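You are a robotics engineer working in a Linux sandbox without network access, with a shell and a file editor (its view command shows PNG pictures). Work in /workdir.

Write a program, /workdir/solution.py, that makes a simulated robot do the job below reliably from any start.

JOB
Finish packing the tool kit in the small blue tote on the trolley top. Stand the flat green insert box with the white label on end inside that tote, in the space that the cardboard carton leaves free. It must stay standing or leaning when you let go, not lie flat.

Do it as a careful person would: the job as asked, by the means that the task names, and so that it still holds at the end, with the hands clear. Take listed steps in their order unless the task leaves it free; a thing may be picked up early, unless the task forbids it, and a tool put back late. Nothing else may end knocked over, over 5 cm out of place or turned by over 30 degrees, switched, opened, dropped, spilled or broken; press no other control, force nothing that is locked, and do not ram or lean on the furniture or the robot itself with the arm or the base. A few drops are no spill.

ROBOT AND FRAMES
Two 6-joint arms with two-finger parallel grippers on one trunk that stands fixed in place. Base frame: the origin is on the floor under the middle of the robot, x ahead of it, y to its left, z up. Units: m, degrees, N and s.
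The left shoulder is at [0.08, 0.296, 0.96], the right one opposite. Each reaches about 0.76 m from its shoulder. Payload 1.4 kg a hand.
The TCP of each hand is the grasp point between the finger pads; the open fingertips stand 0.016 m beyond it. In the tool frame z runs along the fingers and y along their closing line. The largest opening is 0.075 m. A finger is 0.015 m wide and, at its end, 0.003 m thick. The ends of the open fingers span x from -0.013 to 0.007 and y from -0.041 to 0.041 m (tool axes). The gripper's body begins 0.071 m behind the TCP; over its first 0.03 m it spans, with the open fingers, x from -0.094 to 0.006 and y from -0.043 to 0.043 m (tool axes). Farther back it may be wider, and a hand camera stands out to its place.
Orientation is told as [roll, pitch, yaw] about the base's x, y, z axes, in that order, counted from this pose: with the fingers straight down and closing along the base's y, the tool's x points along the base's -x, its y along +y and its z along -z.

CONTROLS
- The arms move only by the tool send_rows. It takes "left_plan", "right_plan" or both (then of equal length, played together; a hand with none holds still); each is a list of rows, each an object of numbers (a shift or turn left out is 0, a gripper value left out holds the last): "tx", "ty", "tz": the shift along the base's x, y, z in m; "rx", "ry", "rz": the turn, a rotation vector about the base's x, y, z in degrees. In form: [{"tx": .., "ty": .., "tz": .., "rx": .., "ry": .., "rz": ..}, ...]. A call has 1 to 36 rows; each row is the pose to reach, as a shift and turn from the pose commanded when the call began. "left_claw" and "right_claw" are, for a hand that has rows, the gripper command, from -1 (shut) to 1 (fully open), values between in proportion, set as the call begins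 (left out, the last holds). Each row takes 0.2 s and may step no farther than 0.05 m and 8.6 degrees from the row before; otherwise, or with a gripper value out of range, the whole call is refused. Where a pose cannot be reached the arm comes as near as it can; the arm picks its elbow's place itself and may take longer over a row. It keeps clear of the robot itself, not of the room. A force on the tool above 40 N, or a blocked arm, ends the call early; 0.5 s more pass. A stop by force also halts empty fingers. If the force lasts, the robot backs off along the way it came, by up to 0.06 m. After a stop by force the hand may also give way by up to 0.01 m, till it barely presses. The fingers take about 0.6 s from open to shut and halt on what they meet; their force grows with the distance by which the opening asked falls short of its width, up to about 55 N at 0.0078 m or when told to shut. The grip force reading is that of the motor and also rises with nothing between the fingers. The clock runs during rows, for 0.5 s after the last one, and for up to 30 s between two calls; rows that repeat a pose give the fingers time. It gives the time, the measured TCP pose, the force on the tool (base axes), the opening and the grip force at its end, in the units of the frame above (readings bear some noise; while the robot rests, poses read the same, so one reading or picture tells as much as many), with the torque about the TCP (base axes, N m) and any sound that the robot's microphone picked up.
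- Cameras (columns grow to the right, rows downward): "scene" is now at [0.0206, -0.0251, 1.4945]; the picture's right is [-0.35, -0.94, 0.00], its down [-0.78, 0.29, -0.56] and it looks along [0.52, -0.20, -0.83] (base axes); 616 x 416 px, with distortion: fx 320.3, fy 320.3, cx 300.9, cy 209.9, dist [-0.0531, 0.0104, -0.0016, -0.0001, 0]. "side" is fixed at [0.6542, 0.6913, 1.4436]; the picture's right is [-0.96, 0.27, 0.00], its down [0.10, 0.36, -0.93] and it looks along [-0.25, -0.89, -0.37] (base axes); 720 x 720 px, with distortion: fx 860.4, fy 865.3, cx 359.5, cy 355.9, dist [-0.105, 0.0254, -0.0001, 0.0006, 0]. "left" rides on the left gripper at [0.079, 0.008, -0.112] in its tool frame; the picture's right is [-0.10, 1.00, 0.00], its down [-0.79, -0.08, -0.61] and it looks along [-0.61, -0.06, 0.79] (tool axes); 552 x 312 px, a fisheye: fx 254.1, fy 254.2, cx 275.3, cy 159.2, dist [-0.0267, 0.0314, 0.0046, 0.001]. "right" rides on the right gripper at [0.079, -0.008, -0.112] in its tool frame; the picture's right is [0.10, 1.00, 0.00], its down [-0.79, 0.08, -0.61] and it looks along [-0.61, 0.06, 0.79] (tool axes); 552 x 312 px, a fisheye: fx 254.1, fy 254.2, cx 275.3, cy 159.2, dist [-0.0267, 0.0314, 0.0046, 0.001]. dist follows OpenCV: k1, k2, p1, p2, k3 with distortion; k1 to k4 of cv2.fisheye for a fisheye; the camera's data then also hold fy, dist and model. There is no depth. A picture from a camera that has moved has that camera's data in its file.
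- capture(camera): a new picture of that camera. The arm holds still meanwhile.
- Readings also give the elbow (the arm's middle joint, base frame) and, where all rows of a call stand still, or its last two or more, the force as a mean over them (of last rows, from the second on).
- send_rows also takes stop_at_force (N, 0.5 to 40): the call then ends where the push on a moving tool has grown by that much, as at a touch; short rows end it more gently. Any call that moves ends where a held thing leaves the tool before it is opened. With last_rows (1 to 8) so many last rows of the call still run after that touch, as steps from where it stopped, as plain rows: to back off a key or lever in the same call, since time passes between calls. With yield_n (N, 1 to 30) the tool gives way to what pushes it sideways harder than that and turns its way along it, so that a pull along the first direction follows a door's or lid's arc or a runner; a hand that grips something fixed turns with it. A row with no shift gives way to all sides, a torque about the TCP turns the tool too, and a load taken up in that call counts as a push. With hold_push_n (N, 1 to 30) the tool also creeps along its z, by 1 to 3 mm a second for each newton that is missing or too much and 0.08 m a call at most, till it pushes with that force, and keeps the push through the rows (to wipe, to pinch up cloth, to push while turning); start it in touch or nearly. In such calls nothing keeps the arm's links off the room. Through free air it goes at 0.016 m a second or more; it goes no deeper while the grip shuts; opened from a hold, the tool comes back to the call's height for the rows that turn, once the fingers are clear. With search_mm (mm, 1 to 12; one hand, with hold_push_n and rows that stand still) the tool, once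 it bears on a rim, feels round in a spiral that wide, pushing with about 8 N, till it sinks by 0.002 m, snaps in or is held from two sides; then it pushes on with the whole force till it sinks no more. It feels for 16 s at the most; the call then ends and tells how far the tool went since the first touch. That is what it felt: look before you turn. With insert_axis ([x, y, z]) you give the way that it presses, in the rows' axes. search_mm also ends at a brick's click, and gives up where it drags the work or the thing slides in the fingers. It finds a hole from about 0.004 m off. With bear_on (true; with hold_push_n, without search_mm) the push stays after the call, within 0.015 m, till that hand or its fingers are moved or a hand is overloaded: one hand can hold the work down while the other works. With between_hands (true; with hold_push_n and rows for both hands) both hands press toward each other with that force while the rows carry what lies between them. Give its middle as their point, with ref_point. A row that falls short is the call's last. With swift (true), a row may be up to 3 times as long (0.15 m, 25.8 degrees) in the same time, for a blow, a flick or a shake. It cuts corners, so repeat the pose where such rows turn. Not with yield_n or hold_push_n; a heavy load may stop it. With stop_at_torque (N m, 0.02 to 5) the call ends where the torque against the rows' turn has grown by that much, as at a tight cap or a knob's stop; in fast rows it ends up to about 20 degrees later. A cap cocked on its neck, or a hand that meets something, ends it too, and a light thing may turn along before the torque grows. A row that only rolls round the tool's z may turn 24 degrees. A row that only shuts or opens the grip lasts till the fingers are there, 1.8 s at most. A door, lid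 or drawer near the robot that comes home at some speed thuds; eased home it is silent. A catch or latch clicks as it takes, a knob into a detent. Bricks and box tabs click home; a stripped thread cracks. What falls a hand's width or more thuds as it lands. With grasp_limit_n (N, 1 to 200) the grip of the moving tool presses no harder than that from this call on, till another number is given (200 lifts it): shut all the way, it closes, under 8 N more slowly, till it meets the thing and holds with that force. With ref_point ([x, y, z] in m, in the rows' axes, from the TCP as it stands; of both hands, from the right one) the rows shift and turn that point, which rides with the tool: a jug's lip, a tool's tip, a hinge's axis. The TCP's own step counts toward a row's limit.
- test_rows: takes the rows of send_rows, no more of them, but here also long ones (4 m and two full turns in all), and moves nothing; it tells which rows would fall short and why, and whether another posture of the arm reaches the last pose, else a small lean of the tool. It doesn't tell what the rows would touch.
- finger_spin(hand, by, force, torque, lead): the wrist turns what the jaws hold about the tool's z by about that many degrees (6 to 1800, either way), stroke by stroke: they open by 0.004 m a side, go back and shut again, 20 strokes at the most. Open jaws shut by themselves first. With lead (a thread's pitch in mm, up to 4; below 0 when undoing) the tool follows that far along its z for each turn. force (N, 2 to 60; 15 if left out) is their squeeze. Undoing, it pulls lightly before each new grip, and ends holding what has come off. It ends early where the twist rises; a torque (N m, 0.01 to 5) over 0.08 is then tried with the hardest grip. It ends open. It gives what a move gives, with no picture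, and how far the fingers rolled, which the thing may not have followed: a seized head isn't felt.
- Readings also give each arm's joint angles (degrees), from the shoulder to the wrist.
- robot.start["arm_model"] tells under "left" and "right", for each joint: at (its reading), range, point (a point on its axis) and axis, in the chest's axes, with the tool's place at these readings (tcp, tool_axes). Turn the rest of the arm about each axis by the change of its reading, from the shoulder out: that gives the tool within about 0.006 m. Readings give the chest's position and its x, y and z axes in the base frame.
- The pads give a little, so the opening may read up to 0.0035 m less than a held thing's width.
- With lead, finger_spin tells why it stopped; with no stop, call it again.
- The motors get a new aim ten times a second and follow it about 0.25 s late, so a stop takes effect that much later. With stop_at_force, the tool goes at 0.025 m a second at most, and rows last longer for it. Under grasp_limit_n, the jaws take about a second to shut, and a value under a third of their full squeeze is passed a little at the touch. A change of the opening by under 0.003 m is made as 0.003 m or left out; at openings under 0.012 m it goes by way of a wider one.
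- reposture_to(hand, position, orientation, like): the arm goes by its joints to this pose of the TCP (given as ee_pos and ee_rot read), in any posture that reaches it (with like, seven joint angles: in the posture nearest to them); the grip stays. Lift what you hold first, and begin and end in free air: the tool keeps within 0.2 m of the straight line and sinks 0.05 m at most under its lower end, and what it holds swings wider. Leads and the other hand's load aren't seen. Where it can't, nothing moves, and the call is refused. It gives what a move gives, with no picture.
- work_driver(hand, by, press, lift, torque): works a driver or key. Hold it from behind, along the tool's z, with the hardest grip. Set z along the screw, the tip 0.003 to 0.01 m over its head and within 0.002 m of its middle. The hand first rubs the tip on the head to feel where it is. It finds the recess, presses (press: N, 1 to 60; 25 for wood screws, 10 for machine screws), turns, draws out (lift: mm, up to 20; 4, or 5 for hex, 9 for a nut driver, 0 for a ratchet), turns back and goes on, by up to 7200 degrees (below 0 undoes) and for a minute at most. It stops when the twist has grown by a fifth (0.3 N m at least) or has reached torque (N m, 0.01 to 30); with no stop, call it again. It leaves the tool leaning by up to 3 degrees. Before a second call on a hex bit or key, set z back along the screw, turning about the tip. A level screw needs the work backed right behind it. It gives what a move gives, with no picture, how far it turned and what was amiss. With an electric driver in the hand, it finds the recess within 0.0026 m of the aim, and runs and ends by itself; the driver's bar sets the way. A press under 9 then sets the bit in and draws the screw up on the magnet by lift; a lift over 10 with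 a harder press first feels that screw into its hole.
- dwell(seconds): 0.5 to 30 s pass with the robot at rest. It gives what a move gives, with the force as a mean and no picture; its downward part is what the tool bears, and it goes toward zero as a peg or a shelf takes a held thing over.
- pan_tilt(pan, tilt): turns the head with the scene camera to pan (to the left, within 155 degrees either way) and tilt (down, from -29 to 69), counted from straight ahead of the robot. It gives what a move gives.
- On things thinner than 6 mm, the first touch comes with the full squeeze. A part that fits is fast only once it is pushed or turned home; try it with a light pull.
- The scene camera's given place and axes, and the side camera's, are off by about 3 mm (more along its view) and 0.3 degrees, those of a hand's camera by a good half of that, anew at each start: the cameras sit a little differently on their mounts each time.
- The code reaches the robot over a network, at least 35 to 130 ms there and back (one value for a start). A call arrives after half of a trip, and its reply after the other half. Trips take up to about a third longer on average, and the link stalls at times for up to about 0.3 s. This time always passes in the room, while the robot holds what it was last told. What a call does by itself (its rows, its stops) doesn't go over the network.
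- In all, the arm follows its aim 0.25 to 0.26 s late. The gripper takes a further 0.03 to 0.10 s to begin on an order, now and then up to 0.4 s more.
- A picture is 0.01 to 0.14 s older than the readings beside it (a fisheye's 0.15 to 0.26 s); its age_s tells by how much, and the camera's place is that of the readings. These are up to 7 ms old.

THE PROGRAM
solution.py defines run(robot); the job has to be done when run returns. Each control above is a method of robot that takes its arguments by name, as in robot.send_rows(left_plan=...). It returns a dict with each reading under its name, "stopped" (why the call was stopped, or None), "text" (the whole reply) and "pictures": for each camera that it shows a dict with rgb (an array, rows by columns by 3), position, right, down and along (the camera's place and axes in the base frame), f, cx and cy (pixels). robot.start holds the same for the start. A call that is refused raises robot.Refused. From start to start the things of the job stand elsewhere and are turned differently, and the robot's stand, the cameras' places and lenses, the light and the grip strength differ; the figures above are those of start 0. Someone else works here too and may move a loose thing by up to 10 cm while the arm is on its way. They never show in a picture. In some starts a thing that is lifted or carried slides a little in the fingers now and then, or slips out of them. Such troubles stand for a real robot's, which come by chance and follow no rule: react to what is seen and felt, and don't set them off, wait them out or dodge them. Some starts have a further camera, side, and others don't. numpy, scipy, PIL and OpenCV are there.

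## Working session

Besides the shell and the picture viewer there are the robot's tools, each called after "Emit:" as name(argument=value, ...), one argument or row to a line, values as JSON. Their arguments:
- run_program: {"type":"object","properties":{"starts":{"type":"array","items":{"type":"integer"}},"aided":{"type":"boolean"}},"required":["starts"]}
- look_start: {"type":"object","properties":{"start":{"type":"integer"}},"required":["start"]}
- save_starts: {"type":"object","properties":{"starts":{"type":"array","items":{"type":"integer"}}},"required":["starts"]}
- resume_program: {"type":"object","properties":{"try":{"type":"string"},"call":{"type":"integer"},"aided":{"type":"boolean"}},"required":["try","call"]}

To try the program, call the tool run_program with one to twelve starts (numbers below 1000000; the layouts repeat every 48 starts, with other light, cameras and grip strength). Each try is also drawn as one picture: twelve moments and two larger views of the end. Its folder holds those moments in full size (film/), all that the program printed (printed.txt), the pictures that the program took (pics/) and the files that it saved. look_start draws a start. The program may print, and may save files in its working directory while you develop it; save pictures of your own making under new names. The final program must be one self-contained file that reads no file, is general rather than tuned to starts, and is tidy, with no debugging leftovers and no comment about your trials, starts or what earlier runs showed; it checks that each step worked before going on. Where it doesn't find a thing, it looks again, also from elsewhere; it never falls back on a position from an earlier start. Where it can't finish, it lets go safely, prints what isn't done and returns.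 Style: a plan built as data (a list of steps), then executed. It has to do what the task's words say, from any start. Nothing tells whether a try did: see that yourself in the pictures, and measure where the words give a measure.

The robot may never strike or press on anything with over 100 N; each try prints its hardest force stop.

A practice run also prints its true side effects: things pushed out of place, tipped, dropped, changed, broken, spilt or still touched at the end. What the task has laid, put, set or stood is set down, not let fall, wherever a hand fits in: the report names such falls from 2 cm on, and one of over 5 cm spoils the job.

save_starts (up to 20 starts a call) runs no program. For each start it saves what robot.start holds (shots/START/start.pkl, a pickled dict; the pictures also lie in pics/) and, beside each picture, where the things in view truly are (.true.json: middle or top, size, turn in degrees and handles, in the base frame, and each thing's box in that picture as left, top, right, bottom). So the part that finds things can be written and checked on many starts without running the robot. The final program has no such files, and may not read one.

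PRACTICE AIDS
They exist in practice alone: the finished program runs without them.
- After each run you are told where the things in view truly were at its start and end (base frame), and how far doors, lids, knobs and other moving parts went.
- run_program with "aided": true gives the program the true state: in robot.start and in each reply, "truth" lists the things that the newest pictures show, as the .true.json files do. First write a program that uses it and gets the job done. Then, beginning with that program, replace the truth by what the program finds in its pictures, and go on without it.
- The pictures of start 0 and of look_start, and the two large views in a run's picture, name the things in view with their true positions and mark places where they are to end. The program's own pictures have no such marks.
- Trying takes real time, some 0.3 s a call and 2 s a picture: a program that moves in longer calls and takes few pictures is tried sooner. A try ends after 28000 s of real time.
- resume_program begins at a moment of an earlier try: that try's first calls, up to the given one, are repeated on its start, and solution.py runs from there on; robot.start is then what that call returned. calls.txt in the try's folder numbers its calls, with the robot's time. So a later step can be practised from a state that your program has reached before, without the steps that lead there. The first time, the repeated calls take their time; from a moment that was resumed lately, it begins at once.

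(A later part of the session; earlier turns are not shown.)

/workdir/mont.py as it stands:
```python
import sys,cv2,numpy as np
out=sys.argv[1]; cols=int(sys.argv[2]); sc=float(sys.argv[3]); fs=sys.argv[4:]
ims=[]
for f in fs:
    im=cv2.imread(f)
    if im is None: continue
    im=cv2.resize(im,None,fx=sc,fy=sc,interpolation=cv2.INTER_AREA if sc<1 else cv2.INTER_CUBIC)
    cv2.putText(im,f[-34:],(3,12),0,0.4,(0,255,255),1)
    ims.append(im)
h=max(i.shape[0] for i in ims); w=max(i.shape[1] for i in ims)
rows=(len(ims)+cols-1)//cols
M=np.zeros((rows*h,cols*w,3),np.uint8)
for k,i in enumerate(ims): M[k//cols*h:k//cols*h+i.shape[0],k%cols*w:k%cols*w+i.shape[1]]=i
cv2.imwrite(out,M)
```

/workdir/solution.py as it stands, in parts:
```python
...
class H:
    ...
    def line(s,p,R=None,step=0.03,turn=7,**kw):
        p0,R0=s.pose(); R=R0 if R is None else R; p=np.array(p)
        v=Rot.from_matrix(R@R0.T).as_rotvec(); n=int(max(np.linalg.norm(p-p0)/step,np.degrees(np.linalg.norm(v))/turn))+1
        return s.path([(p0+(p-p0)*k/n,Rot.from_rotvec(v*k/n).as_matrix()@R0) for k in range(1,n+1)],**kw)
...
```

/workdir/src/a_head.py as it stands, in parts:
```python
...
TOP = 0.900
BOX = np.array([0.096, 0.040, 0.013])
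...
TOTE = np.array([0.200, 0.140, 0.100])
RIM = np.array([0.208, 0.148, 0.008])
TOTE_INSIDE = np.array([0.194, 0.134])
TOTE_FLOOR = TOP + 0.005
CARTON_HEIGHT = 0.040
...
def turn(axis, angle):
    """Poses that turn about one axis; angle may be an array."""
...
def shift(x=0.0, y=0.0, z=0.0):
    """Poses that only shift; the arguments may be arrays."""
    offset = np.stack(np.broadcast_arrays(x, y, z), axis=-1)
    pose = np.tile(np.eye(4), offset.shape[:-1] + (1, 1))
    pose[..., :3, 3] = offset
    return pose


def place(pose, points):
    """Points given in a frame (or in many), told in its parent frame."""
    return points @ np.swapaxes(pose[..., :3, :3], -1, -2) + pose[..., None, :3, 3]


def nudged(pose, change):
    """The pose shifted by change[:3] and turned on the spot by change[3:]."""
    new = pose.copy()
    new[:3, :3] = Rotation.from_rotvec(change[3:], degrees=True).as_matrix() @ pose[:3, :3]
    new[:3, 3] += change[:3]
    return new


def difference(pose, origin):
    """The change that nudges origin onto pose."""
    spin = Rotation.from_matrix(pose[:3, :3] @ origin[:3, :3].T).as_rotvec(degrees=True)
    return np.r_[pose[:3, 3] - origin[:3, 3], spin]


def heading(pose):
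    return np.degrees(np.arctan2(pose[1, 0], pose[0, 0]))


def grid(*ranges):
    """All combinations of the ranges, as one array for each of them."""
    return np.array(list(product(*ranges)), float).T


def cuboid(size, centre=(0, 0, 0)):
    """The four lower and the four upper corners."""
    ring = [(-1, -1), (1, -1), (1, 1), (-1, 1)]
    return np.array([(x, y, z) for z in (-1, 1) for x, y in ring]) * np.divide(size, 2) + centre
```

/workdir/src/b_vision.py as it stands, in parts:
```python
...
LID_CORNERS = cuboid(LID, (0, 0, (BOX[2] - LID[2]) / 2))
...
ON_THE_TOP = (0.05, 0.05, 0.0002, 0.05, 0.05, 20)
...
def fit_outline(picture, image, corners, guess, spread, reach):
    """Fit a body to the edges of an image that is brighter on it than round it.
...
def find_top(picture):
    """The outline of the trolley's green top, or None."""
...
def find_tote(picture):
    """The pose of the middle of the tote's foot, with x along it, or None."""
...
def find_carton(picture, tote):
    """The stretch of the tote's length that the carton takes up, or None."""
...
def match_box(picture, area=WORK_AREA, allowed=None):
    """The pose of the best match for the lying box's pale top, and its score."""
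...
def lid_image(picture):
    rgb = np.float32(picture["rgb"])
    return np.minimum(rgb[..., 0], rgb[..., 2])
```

```bash
cd /workdir; cat > src/c_arm.py <<'E'
# ------------------------------------------------------ the arm and its room

BASE = np.array([0.06, -0.30, 0.96])
SHOULDER_OUT = 0.02
LINKS = np.array([0.264, 0.2523, 0.074])
ELBOW_BEND = 13.76
WRIST = np.array([-0.044, 0.0, -0.1663])
JOINT_RANGE = np.array([[-148, -88, 2, -88, 2, -118], [173, 118, 175, 88, 178, 118]])
TIP = 0.016
FULL_OPENING = 0.075


def arm_chain(joints):
    """Tool poses, places of the elbow and the two wrist joints, and the wrist's frames."""
    swing, shoulder, elbow, pitch, side, roll = np.moveaxis(joints, -1, 0)
    slopes = np.radians(np.stack([shoulder, shoulder + elbow - ELBOW_BEND, shoulder + elbow + pitch], -1))
    out, up = np.cumsum(LINKS * np.sin(slopes), -1), np.cumsum(LINKS * np.cos(slopes), -1)
    knots = BASE + place(turn("z", swing), np.stack([SHOULDER_OUT + out, 0 * out, up], -1))
    wrist = turn("z", swing) @ turn("y", shoulder + elbow + pitch)
    wrist[..., :3, 3] = knots[..., 2, :]
    return wrist @ turn("x", side - 90) @ turn("z", roll) @ shift(*-WRIST), knots, wrist


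def solve_arm(poses):
    """Joint angles for tool poses, and the ease of each: below 0 it is out of reach."""
    x, y, z = np.moveaxis(place(poses, WRIST[None])[..., 0, :] - BASE, -1, 0)
    swing = np.degrees(np.arctan2(y, x))
    m = turn("z", -swing) @ poses
    pitch = np.arctan2(m[..., 0, 2], m[..., 2, 2]) % (2 * np.pi)
    side = np.arcsin(np.clip(-m[..., 1, 2], -1, 1))
    roll = np.arctan2(m[..., 1, 0], m[..., 1, 1])
    upper, fore, stub = LINKS
    out, up = np.hypot(x, y) - SHOULDER_OUT - stub * np.sin(pitch), z - stub * np.cos(pitch)
    span = np.hypot(out, up)
    bend = np.arccos(np.clip((span ** 2 - upper ** 2 - fore ** 2) / (2 * upper * fore), -1, 1))
    shoulder = np.degrees(np.arctan2(out, up) - np.arctan2(fore * np.sin(bend), upper + fore * np.cos(bend)))
    elbow = np.degrees(bend) + ELBOW_BEND
    joints = np.stack([swing, shoulder, elbow, np.degrees(pitch) - shoulder - elbow,
                       np.degrees(side) + 90, np.degrees(roll)], -1)
    to_stops = np.minimum(joints - JOINT_RANGE[0], JOINT_RANGE[1] - joints).min(-1)
    return joints, np.minimum(upper + fore - span, 0.002 * to_stops)


def strand(start, end, count):
    return np.linspace(start, end, count)


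def hand_balls(opening):
    """Balls (x, y, z, radius; tool frame) that cover the hand, its fingertips first."""
    half = opening / 2
    wide = max(0.045, half + 0.026)
    balls = [[(x, s * (half + 0.002), TIP, 0) for x in (-0.009, 0.007) for s in (-1, 1)]]
    for s in (-1, 1):
        balls += [strand((0.007, s * (half + 0.007), 0, 0), (0.007, s * wide, -0.06, 0), 6),
                  strand((-0.022, s * (half + 0.005), 0, 0), (-0.05, s * (half + 0.012), -0.033, 0), 4),
                  strand((-0.07, s * (half + 0.015), -0.044, 0), (-0.095, s * wide, -0.055, 0), 3)]
        balls += [strand((0.008, s * wide, z, 0), (-0.097, s * wide, z, 0), 8) for z in (-0.058, -0.08)]
    balls += [strand((x, -0.03, -0.072, 0.01), (x, 0.03, -0.072, 0.01), 4) for x in (-0.002, -0.088)]
    balls += [strand((-0.044, 0, -0.1, 0.033), (-0.044, 0, -0.17, 0.033), 4),
              strand((-0.01, -0.004, -0.112, 0.008), (0.07, -0.008, -0.122, 0.008), 8),
              [(0.084, -0.008, -0.122, 0.021), (-0.088, 0, -0.105, 0.02)]]
    return np.concatenate(balls)


def outside(points, half):
    """Signed distance of points from a rectangle or cuboid round the origin."""
    beyond = np.abs(points) - half
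    return np.linalg.norm(np.maximum(beyond, 0), axis=-1) + np.minimum(beyond.max(-1), 0)


class Room(namedtuple("Room", "top tote carton clutter")):
    """The top's outline, the tote's pose, the carton's stretch in it and other things."""

    def on_top(self, point):
        """How far inside the edge of the top a point lies."""
        return cv2.pointPolygonTest(self.top, (float(point[0]), float(point[1])), True)

    def distance(self, points):
        """Distance of points from all that stands on or beside the top."""
        local = place(np.linalg.inv(self.tote), points)
        wall = np.maximum(outside(local[..., :2], RIM[:2] / 2), -outside(local[..., :2], TOTE_INSIDE / 2))
        above = local[..., 2] - TOTE[2]
        gaps = [np.where((wall > 0) & (above > 0), np.hypot(wall, above), np.maximum(wall, above)),
                outside(local - (np.mean(self.carton), 0, 0),
                        (np.ptp(self.carton) / 2, 0.035, TOTE_FLOOR - TOP + CARTON_HEIGHT)),
                points[..., 1] - self.top[:, 1].min() + 0.025]
        gaps += [outside(place(np.linalg.inv(pose), points), half) for pose, half in self.clutter]
        return np.min(gaps, axis=0)

    def clearance(self, joints, opening, load=None):
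        """The least gap round the arm and its load; the fingertips may touch the top."""
        tool, knots, wrist = arm_chain(joints)
        balls = hand_balls(opening)
        if load is not None:
            balls = np.r_[balls, np.c_[place(load, cuboid(BOX)), np.zeros(8)]]
        share = np.linspace(0, 1, 5)[:, None]
        forearm = knots[..., 1:2, :] * (1 - share) + knots[..., :1, :] * share
        motor = place(wrist, np.array([(-0.045, 0, 0), (-0.07, 0, 0)]))
        points = np.concatenate([place(tool, balls[:, :3]), forearm, motor], -2)
        radii = np.r_[balls[:, 3], 0.05, 0.035, 0.035, 0.04, 0.06, 0.04, 0.04]
        height = points[..., 2] - TOP
        height[..., :4] += 0.03
        return (np.minimum(self.distance(points), height) - radii).min(-1)

    def leeway(self, poses, opening):
        """For tool poses, the lesser of the ease of reach and the clearance."""
        joints, ease = solve_arm(poses)
        within = ease > 0
        ease[within] = np.minimum(ease[within], self.clearance(joints[within], opening))
        return ease


class Trouble(Exception):
    """A step did not work."""


class Hand:
    """The right arm, moved by rows, with its newest reading."""

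    def __init__(self, robot):
        self.robot = robot
        self.reading = robot.start

    @property
    def pose(self):
        roll, pitch, yaw = self.reading["right_ee_rot"]
        return shift(*self.reading["right_ee_pos"]) @ turn("z", yaw) @ turn("y", pitch) @ turn("x", roll) @ turn("y", 180)

    @property
    def joints(self):
        return np.delete(self.reading["right_joint angles"], 2)

    @property
    def opening(self):
        return self.reading["right_gripper_width"]

    def follow(self, poses, **options):
        """Run through the poses; tells whether that went without a stop."""
        origin = self.pose
        for first in range(0, len(poses), 36):
            part = poses[first:first + 36]
            rows = [dict(zip(("tx", "ty", "tz", "rx", "ry", "rz"), difference(pose, origin).tolist()))
                    for pose in part]
            self.reading = self.robot.send_rows(right_plan=rows, **options)
            if self.reading["stopped"]:
                return False
            origin = part[-1]
        return True

    def glide(self, goal, stride=0.015, **options):
        """Go to a pose along a straight line."""
        start = self.pose
        change = difference(goal, start)
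        count = int(max(np.linalg.norm(change[:3]) / stride, np.linalg.norm(change[3:]) / 5)) + 1
        return self.follow([nudged(start, change * k / count) for k in range(1, count + 1)], **options)

    def settle(self, goal, tolerance=0.0015, stride=0.015):
        """Go to a pose and make up for the joints' sag and friction."""
        for _ in range(5):
            if not self.glide(goal, stride):
                raise Trouble(self.reading["stopped"])
            miss = difference(goal, self.pose)
            if np.linalg.norm(miss[:3]) < tolerance and np.linalg.norm(miss[3:]) < 1.5:
                return
        if np.linalg.norm(miss[:3]) > tolerance + 0.006:
            raise Trouble("the hand does not get to its place")

    def jaws(self, opening, **options):
        self.follow([self.pose] * 4, right_claw=2 * opening / FULL_OPENING - 1, **options)

    def look(self, camera):
        return self.robot.capture(camera=camera)["pictures"][camera]


def route(room, start, goal, opening, load=None):
    """Tool poses from one set of joint angles to another, arching over what is in the way."""
    t = np.linspace(0, 1, 121)[:, None]
    blend, arch = t * t * (3 - 2 * t), np.sin(np.pi * t)
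    best = -np.inf, None
    for lift in (0, 8, 16, 24, 34):
        joints = start + (goal - start) * blend - lift * arch * (0, 1, 0, 0, 0, 0)
        gaps = room.clearance(joints, opening, load) if room else np.ones(len(t))
        wanted = np.minimum(0.035, np.minimum(gaps[0] + 0.1 * t[:, 0], gaps[-1] + 0.1 * (1 - t[:, 0])))
        if (gaps - wanted).min() > best[0]:
            best = (gaps - wanted).min(), joints, gaps.min() - min(0.005, gaps[0], gaps[-1])
        if best[0] > -0.004:
            break
    if best[2] < -0.002:
        raise Trouble("no free way for the arm")
    poses = arm_chain(best[1])[0]
    moves = np.array([difference(b, a) for a, b in zip(poses, poses[1:])])
    effort = np.maximum(np.linalg.norm(moves[:, :3], axis=1) / 0.032, np.linalg.norm(moves[:, 3:], axis=1) / 6.5)
    effort = np.r_[0, np.cumsum(effort + 0.03)]
    marks = np.linspace(0, effort[-1], int(effort[-1]) + 2)[1:]
    return arm_chain(np.stack([np.interp(marks, effort, angles) for angles in best[1].T], -1))[0]


E
cat > src/z_exp.py <<'E'
import pickle
LOG=[]
class Spy:
    def __init__(s,r): s.r=r; s.start=r.start; s.Refused=r.Refused
    def __getattr__(s,n):
        f=getattr(s.r,n)
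        def g(**kw):
            o=f(**kw); LOG.append((n,kw,o)); return o
        return g
def thing(o,name='carbide insert box'):
    for t in o.get('truth',[]):
        if t['name']==name: return t
def show(h,tag):
    l=h.reading; print(tag,'t',l['t'],l['right_ee_pos'],l['right_ee_rot'],'F',l['right_ft_force'],'w',l['right_gripper_width'],l['right_grasp_force'],'q',h.joints,(l['stopped'] or '')[:90])
def tell(tag):
    t=thing(LOG[-1][2]); print('   TRUE',tag,t and (t['centre'],t['yaw'],t['tilt'],t['foot_top_z']))
PARK=np.array([-6,-28,85,75,90,0.])
def run(robot):
    robot=Spy(robot)
    try: go(robot)
    finally: pickle.dump((robot.start,LOG),open('log.pkl','wb'))
def go(robot):
    np.set_printoptions(precision=4,suppress=True,linewidth=200)
    h=Hand(robot)
    if h.pose[2,3]<1.0: h.glide(shift(-0.02,0,1.0-h.pose[2,3])@h.pose,0.03)
    h.follow(route(None,h.joints,PARK,0.075)); show(h,'park')
    robot.pan_tilt(pan=-15,tilt=48)
    p=h.look('scene'); tote=find_tote(p); room=Room(find_top(p),tote,find_carton(p,tote),[]); tell('')
    b,sc=match_box(p,(0.3,0.8,-0.46,0.0)); b,sh=fit_outline(p,lid_image(p),LID_CORNERS,b,ON_THE_TOP,4); print(b[:3,3],heading(b),sc,sh)
    az,tl=grid(range(-90,91,15),range(-45,1,5))
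    G=shift(*b[:2,3],TOP+BOX[2]+0.003)@turn('z',az)@turn('y',180+tl)@shift(z=-TIP)
    lw=np.minimum(room.leeway(G,0),room.leeway(shift(z=0.03)@G,0)); k=np.argmax(np.minimum(lw,0.02)+tl*1e-5-abs(az)*1e-6); print(az[k],tl[k],lw[k]); G=G[k]
    hov=G@shift(z=-0.05)
    h.follow(route(room,h.joints,solve_arm(hov)[0],0.075)); show(h,'hov')
    p=h.look('right'); b1,sc=match_box(p,(b[0,3]-.15,b[0,3]+.15,b[1,3]-.15,b[1,3]+.15))
    b2,sh=fit_outline(p,lid_image(p),LID_CORNERS,b1,(0.02,0.02,0.008,4,4,10),10); print('wrist',sc,sh,difference(b2,b))
    h.jaws(0)
    G=shift(*(b2[:3,3]-b[:3,3]))@G
    h.settle(shift(z=0.008)@G); show(h,'above'); h.look('right')
    h.follow([h.pose]*10,hold_push_n=3); show(h,'push'); print(h.reading['text'][-300:]); h.look('right'); tell('')
    d=np.array([0.45,-0.3])-b[:2,3]; d*=0.08/np.linalg.norm(d)
    h.glide(shift(*d,0)@h.pose,0.006,hold_push_n=3); show(h,'drag'); h.look('right'); tell('')
    h.glide(shift(z=0.05)@h.pose); h.look('scene'); tell('')
E
cat src/a_head.py src/b_vision.py src/c_arm.py src/z_exp.py > solution.py; python3 -c "
exec(open('solution.py').read())
q=np.array([10.97,7.58,118.65,53.18,90.24,10.96]); print(arm_chain(q)[0]); print(solve_arm(arm_chain(q)[0]))
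print(arm_chain(PARK)[:2])"
```

```text
[[-9.99940517e-01 -1.41217336e-04  1.09061131e-02  3.01271964e-01]
 [-1.64704790e-04  9.99997669e-01 -2.15273632e-03 -2.45421057e-01]
 [-1.09057837e-02 -2.15440455e-03 -9.99938209e-01  8.84498451e-01]
 [ 0.00000000e+00  0.00000000e+00  0.00000000e+00  1.00000000e+00]]
(array([ 10.97,   7.58, 118.65,  53.18,  90.24,  10.96]), np.float64(0.06964000000000002))
(array([[-0.66546504,  0.10452846,  0.7390738 ,  0.27684064],
       [ 0.06994319,  0.9945219 , -0.07767979, -0.32279087],
       [-0.74314483,  0.        , -0.66913061,  1.18340587],
       [ 0.        ,  0.        ,  0.        ,  1.        ]]), array([[-0.0433711 , -0.28913526,  1.19309816],
       [ 0.12852166, -0.30720192,  1.37689633],
       [ 0.18321312, -0.31295022,  1.32738066]]))
```

Emit:
run_program(
  starts=[17,11],
  aided=true,
)

```text
start 17: the program ran to its end; ended at 24 s after 17 calls; force stops 0; side effects: none; picture: runs/004_start17/film.png
truly, at the start (base frame, m): carbide insert box middle [0.668, -0.201, 0.906], turned 115.0 degrees; small parts tote middle [0.55, -0.031, 0.95], turned -90.0 degrees; circlips carton middle [0.55, -0.086, 0.925], turned -90.0 degrees; hand tap middle [0.429, -0.148, 0.526], turned 60.0 degrees; ring gauge middle [0.45, 0.335, 0.528], turned -90.0 degrees; flange nut middle [0.43, 0.135, 0.528], turned -90.0 degrees; steel bush middle [0.5, -0.255, 0.54], turned -90.0 degrees; hand tap middle [0.498, 0.203, 0.524], turned 40.0 degrees
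truly, at the end (base frame, m): carbide insert box middle [0.608, -0.23, 0.906], turned 100.0 degrees; small parts tote middle [0.55, -0.031, 0.95], turned -90.0 degrees; circlips carton middle [0.55, -0.086, 0.925], turned -90.0 degrees; twist drill middle [0.856, -0.185, 0.94], turned -104.0 degrees; gauge case middle [0.85, -0.15, 0.917], turned -90.0 degrees; ring gauge middle [0.45, 0.335, 0.528], turned -90.0 degrees; flange nut middle [0.43, 0.135, 0.528], turned -90.0 degrees; steel bush middle [0.5, -0.255, 0.54], turned -90.0 degrees; hand tap middle [0.498, 0.203, 0.524], turned 40.0 degrees; heavy steel block middle [0.56, 0.015, 0.555], turned -98.0 degrees
park t 4.6 [0.2776, -0.3209, 1.1821] [0.3, -47.8, -6.4] F [-0.7, 2.2, -4.1] w 0.0751 0.0 q [ -5.2 -27.9  85.2  74.9  90.6   0.8] 
   TRUE  ([0.668, -0.201, 0.906], 115.0, 0, [0.9, 0.913])
[ 0.6678 -0.1994  0.9065] 115.7416606436442 0.99786294 0.671875
0.0 -45.0 0.02029115431262403
hov t 10.3 [0.6178, -0.2017, 0.9679] [-0.1, -45.4, 0.6] F [-7.6, -1.6, -1.7] w 0.0751 0.1 q [11.7 36.3 68.5 30.5 98.   7.9] 
wrist 0.8719894 0.984375 [ 0.0081  0.0025 -0.0071 -3.2636  6.7326 -4.1219]
above t 15.8 [0.6659, -0.1967, 0.929] [-0.1, -45.1, 0.1] F [2.1, -0.1, 1.9] w 0.0 39.0 q [11.3 51.1 51.6 32.8 98.   8. ] 
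push t 18.6 [0.6907, -0.196, 0.9208] [0.6, -47.1, -0.5] F [-8.4, -2.2, 1.4] w 0.0 39.4 q [10.8 57.7 42.5 33.2 97.7  7.8] 
39.4
right_joint angles: [10.8, 57.7, 0.0, 42.5, 33.2, 97.7, 7.8]
right_elbow: [0.299, -0.2539, 1.1009]
right joints allow a turn about the tool's z of: [110.0, -120.0]
chest position: [0.0, 0.0001, 0.9599]
chest axes: [[1.0, 0.0, 0.0], [0.0, 1.0, 0.0], [0.0, 0.0, 1.0]]
head pan, tilt: [-15.1, 47.9]
   TRUE  ([0.671, -0.201, 0.906], 115.0, 0, [0.9, 0.913])
drag t 22.2 [0.6541, -0.2243, 0.9169] [2.3, -51.5, -1.5] F [6.4, 2.3, 3.5] w 0.0 39.3 q [ 8.3 41.  76.1 11.5 95.4  6.1] 
   TRUE  ([0.632, -0.225, 0.906], 102.0, 0, [0.9, 0.913])
   TRUE  ([0.608, -0.23, 0.906], 100.0, 0, [0.9, 0.913])

start 11: the program ran to its end; ended at 22 s after 18 calls; force stops 0; side effects: none; picture: runs/004_start11/film.png
truly, at the start (base frame, m): carbide insert box middle [0.528, -0.18, 0.906], turned -178.0 degrees; small parts tote middle [0.5, -0.031, 0.95], turned -90.0 degrees; circlips carton middle [0.5, -0.086, 0.925], turned -90.0 degrees; twist drill middle [0.806, -0.185, 0.94], turned -104.0 degrees; gauge case middle [0.8, -0.15, 0.917], turned -90.0 degrees
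truly, at the end (base frame, m): carbide insert box middle [0.606, -0.203, 0.906], turned -179.0 degrees; small parts tote middle [0.5, -0.031, 0.95], turned -90.0 degrees; circlips carton middle [0.5, -0.086, 0.925], turned -90.0 degrees; gauge case middle [0.8, -0.15, 0.917], turned -90.0 degrees; twist drill middle [0.806, -0.185, 0.94], turned -104.0 degrees; steel bush middle [0.45, -0.255, 0.54], turned -90.0 degrees; hand tap middle [0.379, -0.148, 0.526], turned 60.0 degrees; heavy steel block middle [0.51, 0.015, 0.555], turned -98.0 degrees; steel parallel middle [0.49, -0.035, 0.525], turned -2.0 degrees
park t 3.3 [0.2799, -0.3228, 1.1851] [0.1, -48.4, -6.0] F [1.5, 3.3, -0.9] w 0.075 0.1 q [ -6.  -27.6  84.6  74.6  89.9   0. ] 
   TRUE  ([0.528, -0.18, 0.906], -178.0, 0, [0.9, 0.913])
[ 0.5351 -0.1861  0.9065] 2.196527584131992 0.98600584 1.0
60.0 -40.0 0.0229284000486628
hov t 8.3 [0.509, -0.2251, 0.9669] [-0.1, -39.1, 59.3] F [5.6, -0.9, 1.6] w 0.075 0.0 q [  1.9  24.8  80.7  50.7  58.  -50.4] 
wrist 0.6749076 0.96875 [-0.0073  0.0047 -0.0069 -0.5349  1.8913 -0.1257]
above t 14.9 [0.5222, -0.1903, 0.9286] [0.3, -39.7, 59.5] F [-4.3, -0.1, -1.4] w 0.0 38.9 q [  6.3  28.8  84.2  40.8  59.  -46. ] 
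push t 17.5 [0.5334, -0.1751, 0.911] [-0.3, -40.3, 60.1] F [-1.2, -1.4, 0.6] w 0.0 38.8 q [  8.   31.8  83.9  36.5  59.5 -44.3] 
8
right_joint angles: [8.0, 31.8, 0.0, 83.9, 36.5, 59.5, -44.3]
right_elbow: [0.2179, -0.2778, 1.1842]
right joints allow a turn about the tool's z of: [170.0, -70.0]
chest position: [0.0001, -0.0001, 0.96]
chest axes: [[1.0, 0.0, 0.0], [0.0, 1.0, 0.0], [0.0, 0.0, 1.0]]
head pan, tilt: [-15.0, 48.1]
   TRUE  ([0.606, -0.203, 0.906], -179.0, 0, [0.9, 0.913])
drag t 20.9 [0.5174, -0.2151, 0.909] [-6.6, -44.1, 64.9] F [4.2, 0.2, 6.3] w 0.0 38.7 q [  2.5  24.1  97.9  27.4  56.  -50.2] 
   TRUE  ([0.606, -0.203, 0.906], -179.0, 0, [0.9, 0.913])
   TRUE  ([0.606, -0.203, 0.906], -179.0, 0, [0.9, 0.913])
```

```bash
cd /workdir; python3 mont.py pics/m1.png 4 0.85 runs/004_start17/pics/00[1-9]_right.png runs/004_start17/pics/01*_right.png runs/004_start11/pics/00[1-9]_right.png runs/004_start11/pics/01*_right.png $(ls runs/004_start17/pics/*_scene.png | tail -2) $(ls runs/004_start11/pics/*_scene.png | tail -2); ls runs/004_start11/pics/*.png
```

```text
runs/004_start11/pics/000_left.png
runs/004_start11/pics/000_right.png
runs/004_start11/pics/000_scene.png
runs/004_start11/pics/000_side.png
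runs/004_start11/pics/003_scene.png
runs/004_start11/pics/005_right.png
runs/004_start11/pics/013_right.png
runs/004_start11/pics/016_right.png
runs/004_start11/pics/018_right.png
runs/004_start11/pics/020_scene.png
```

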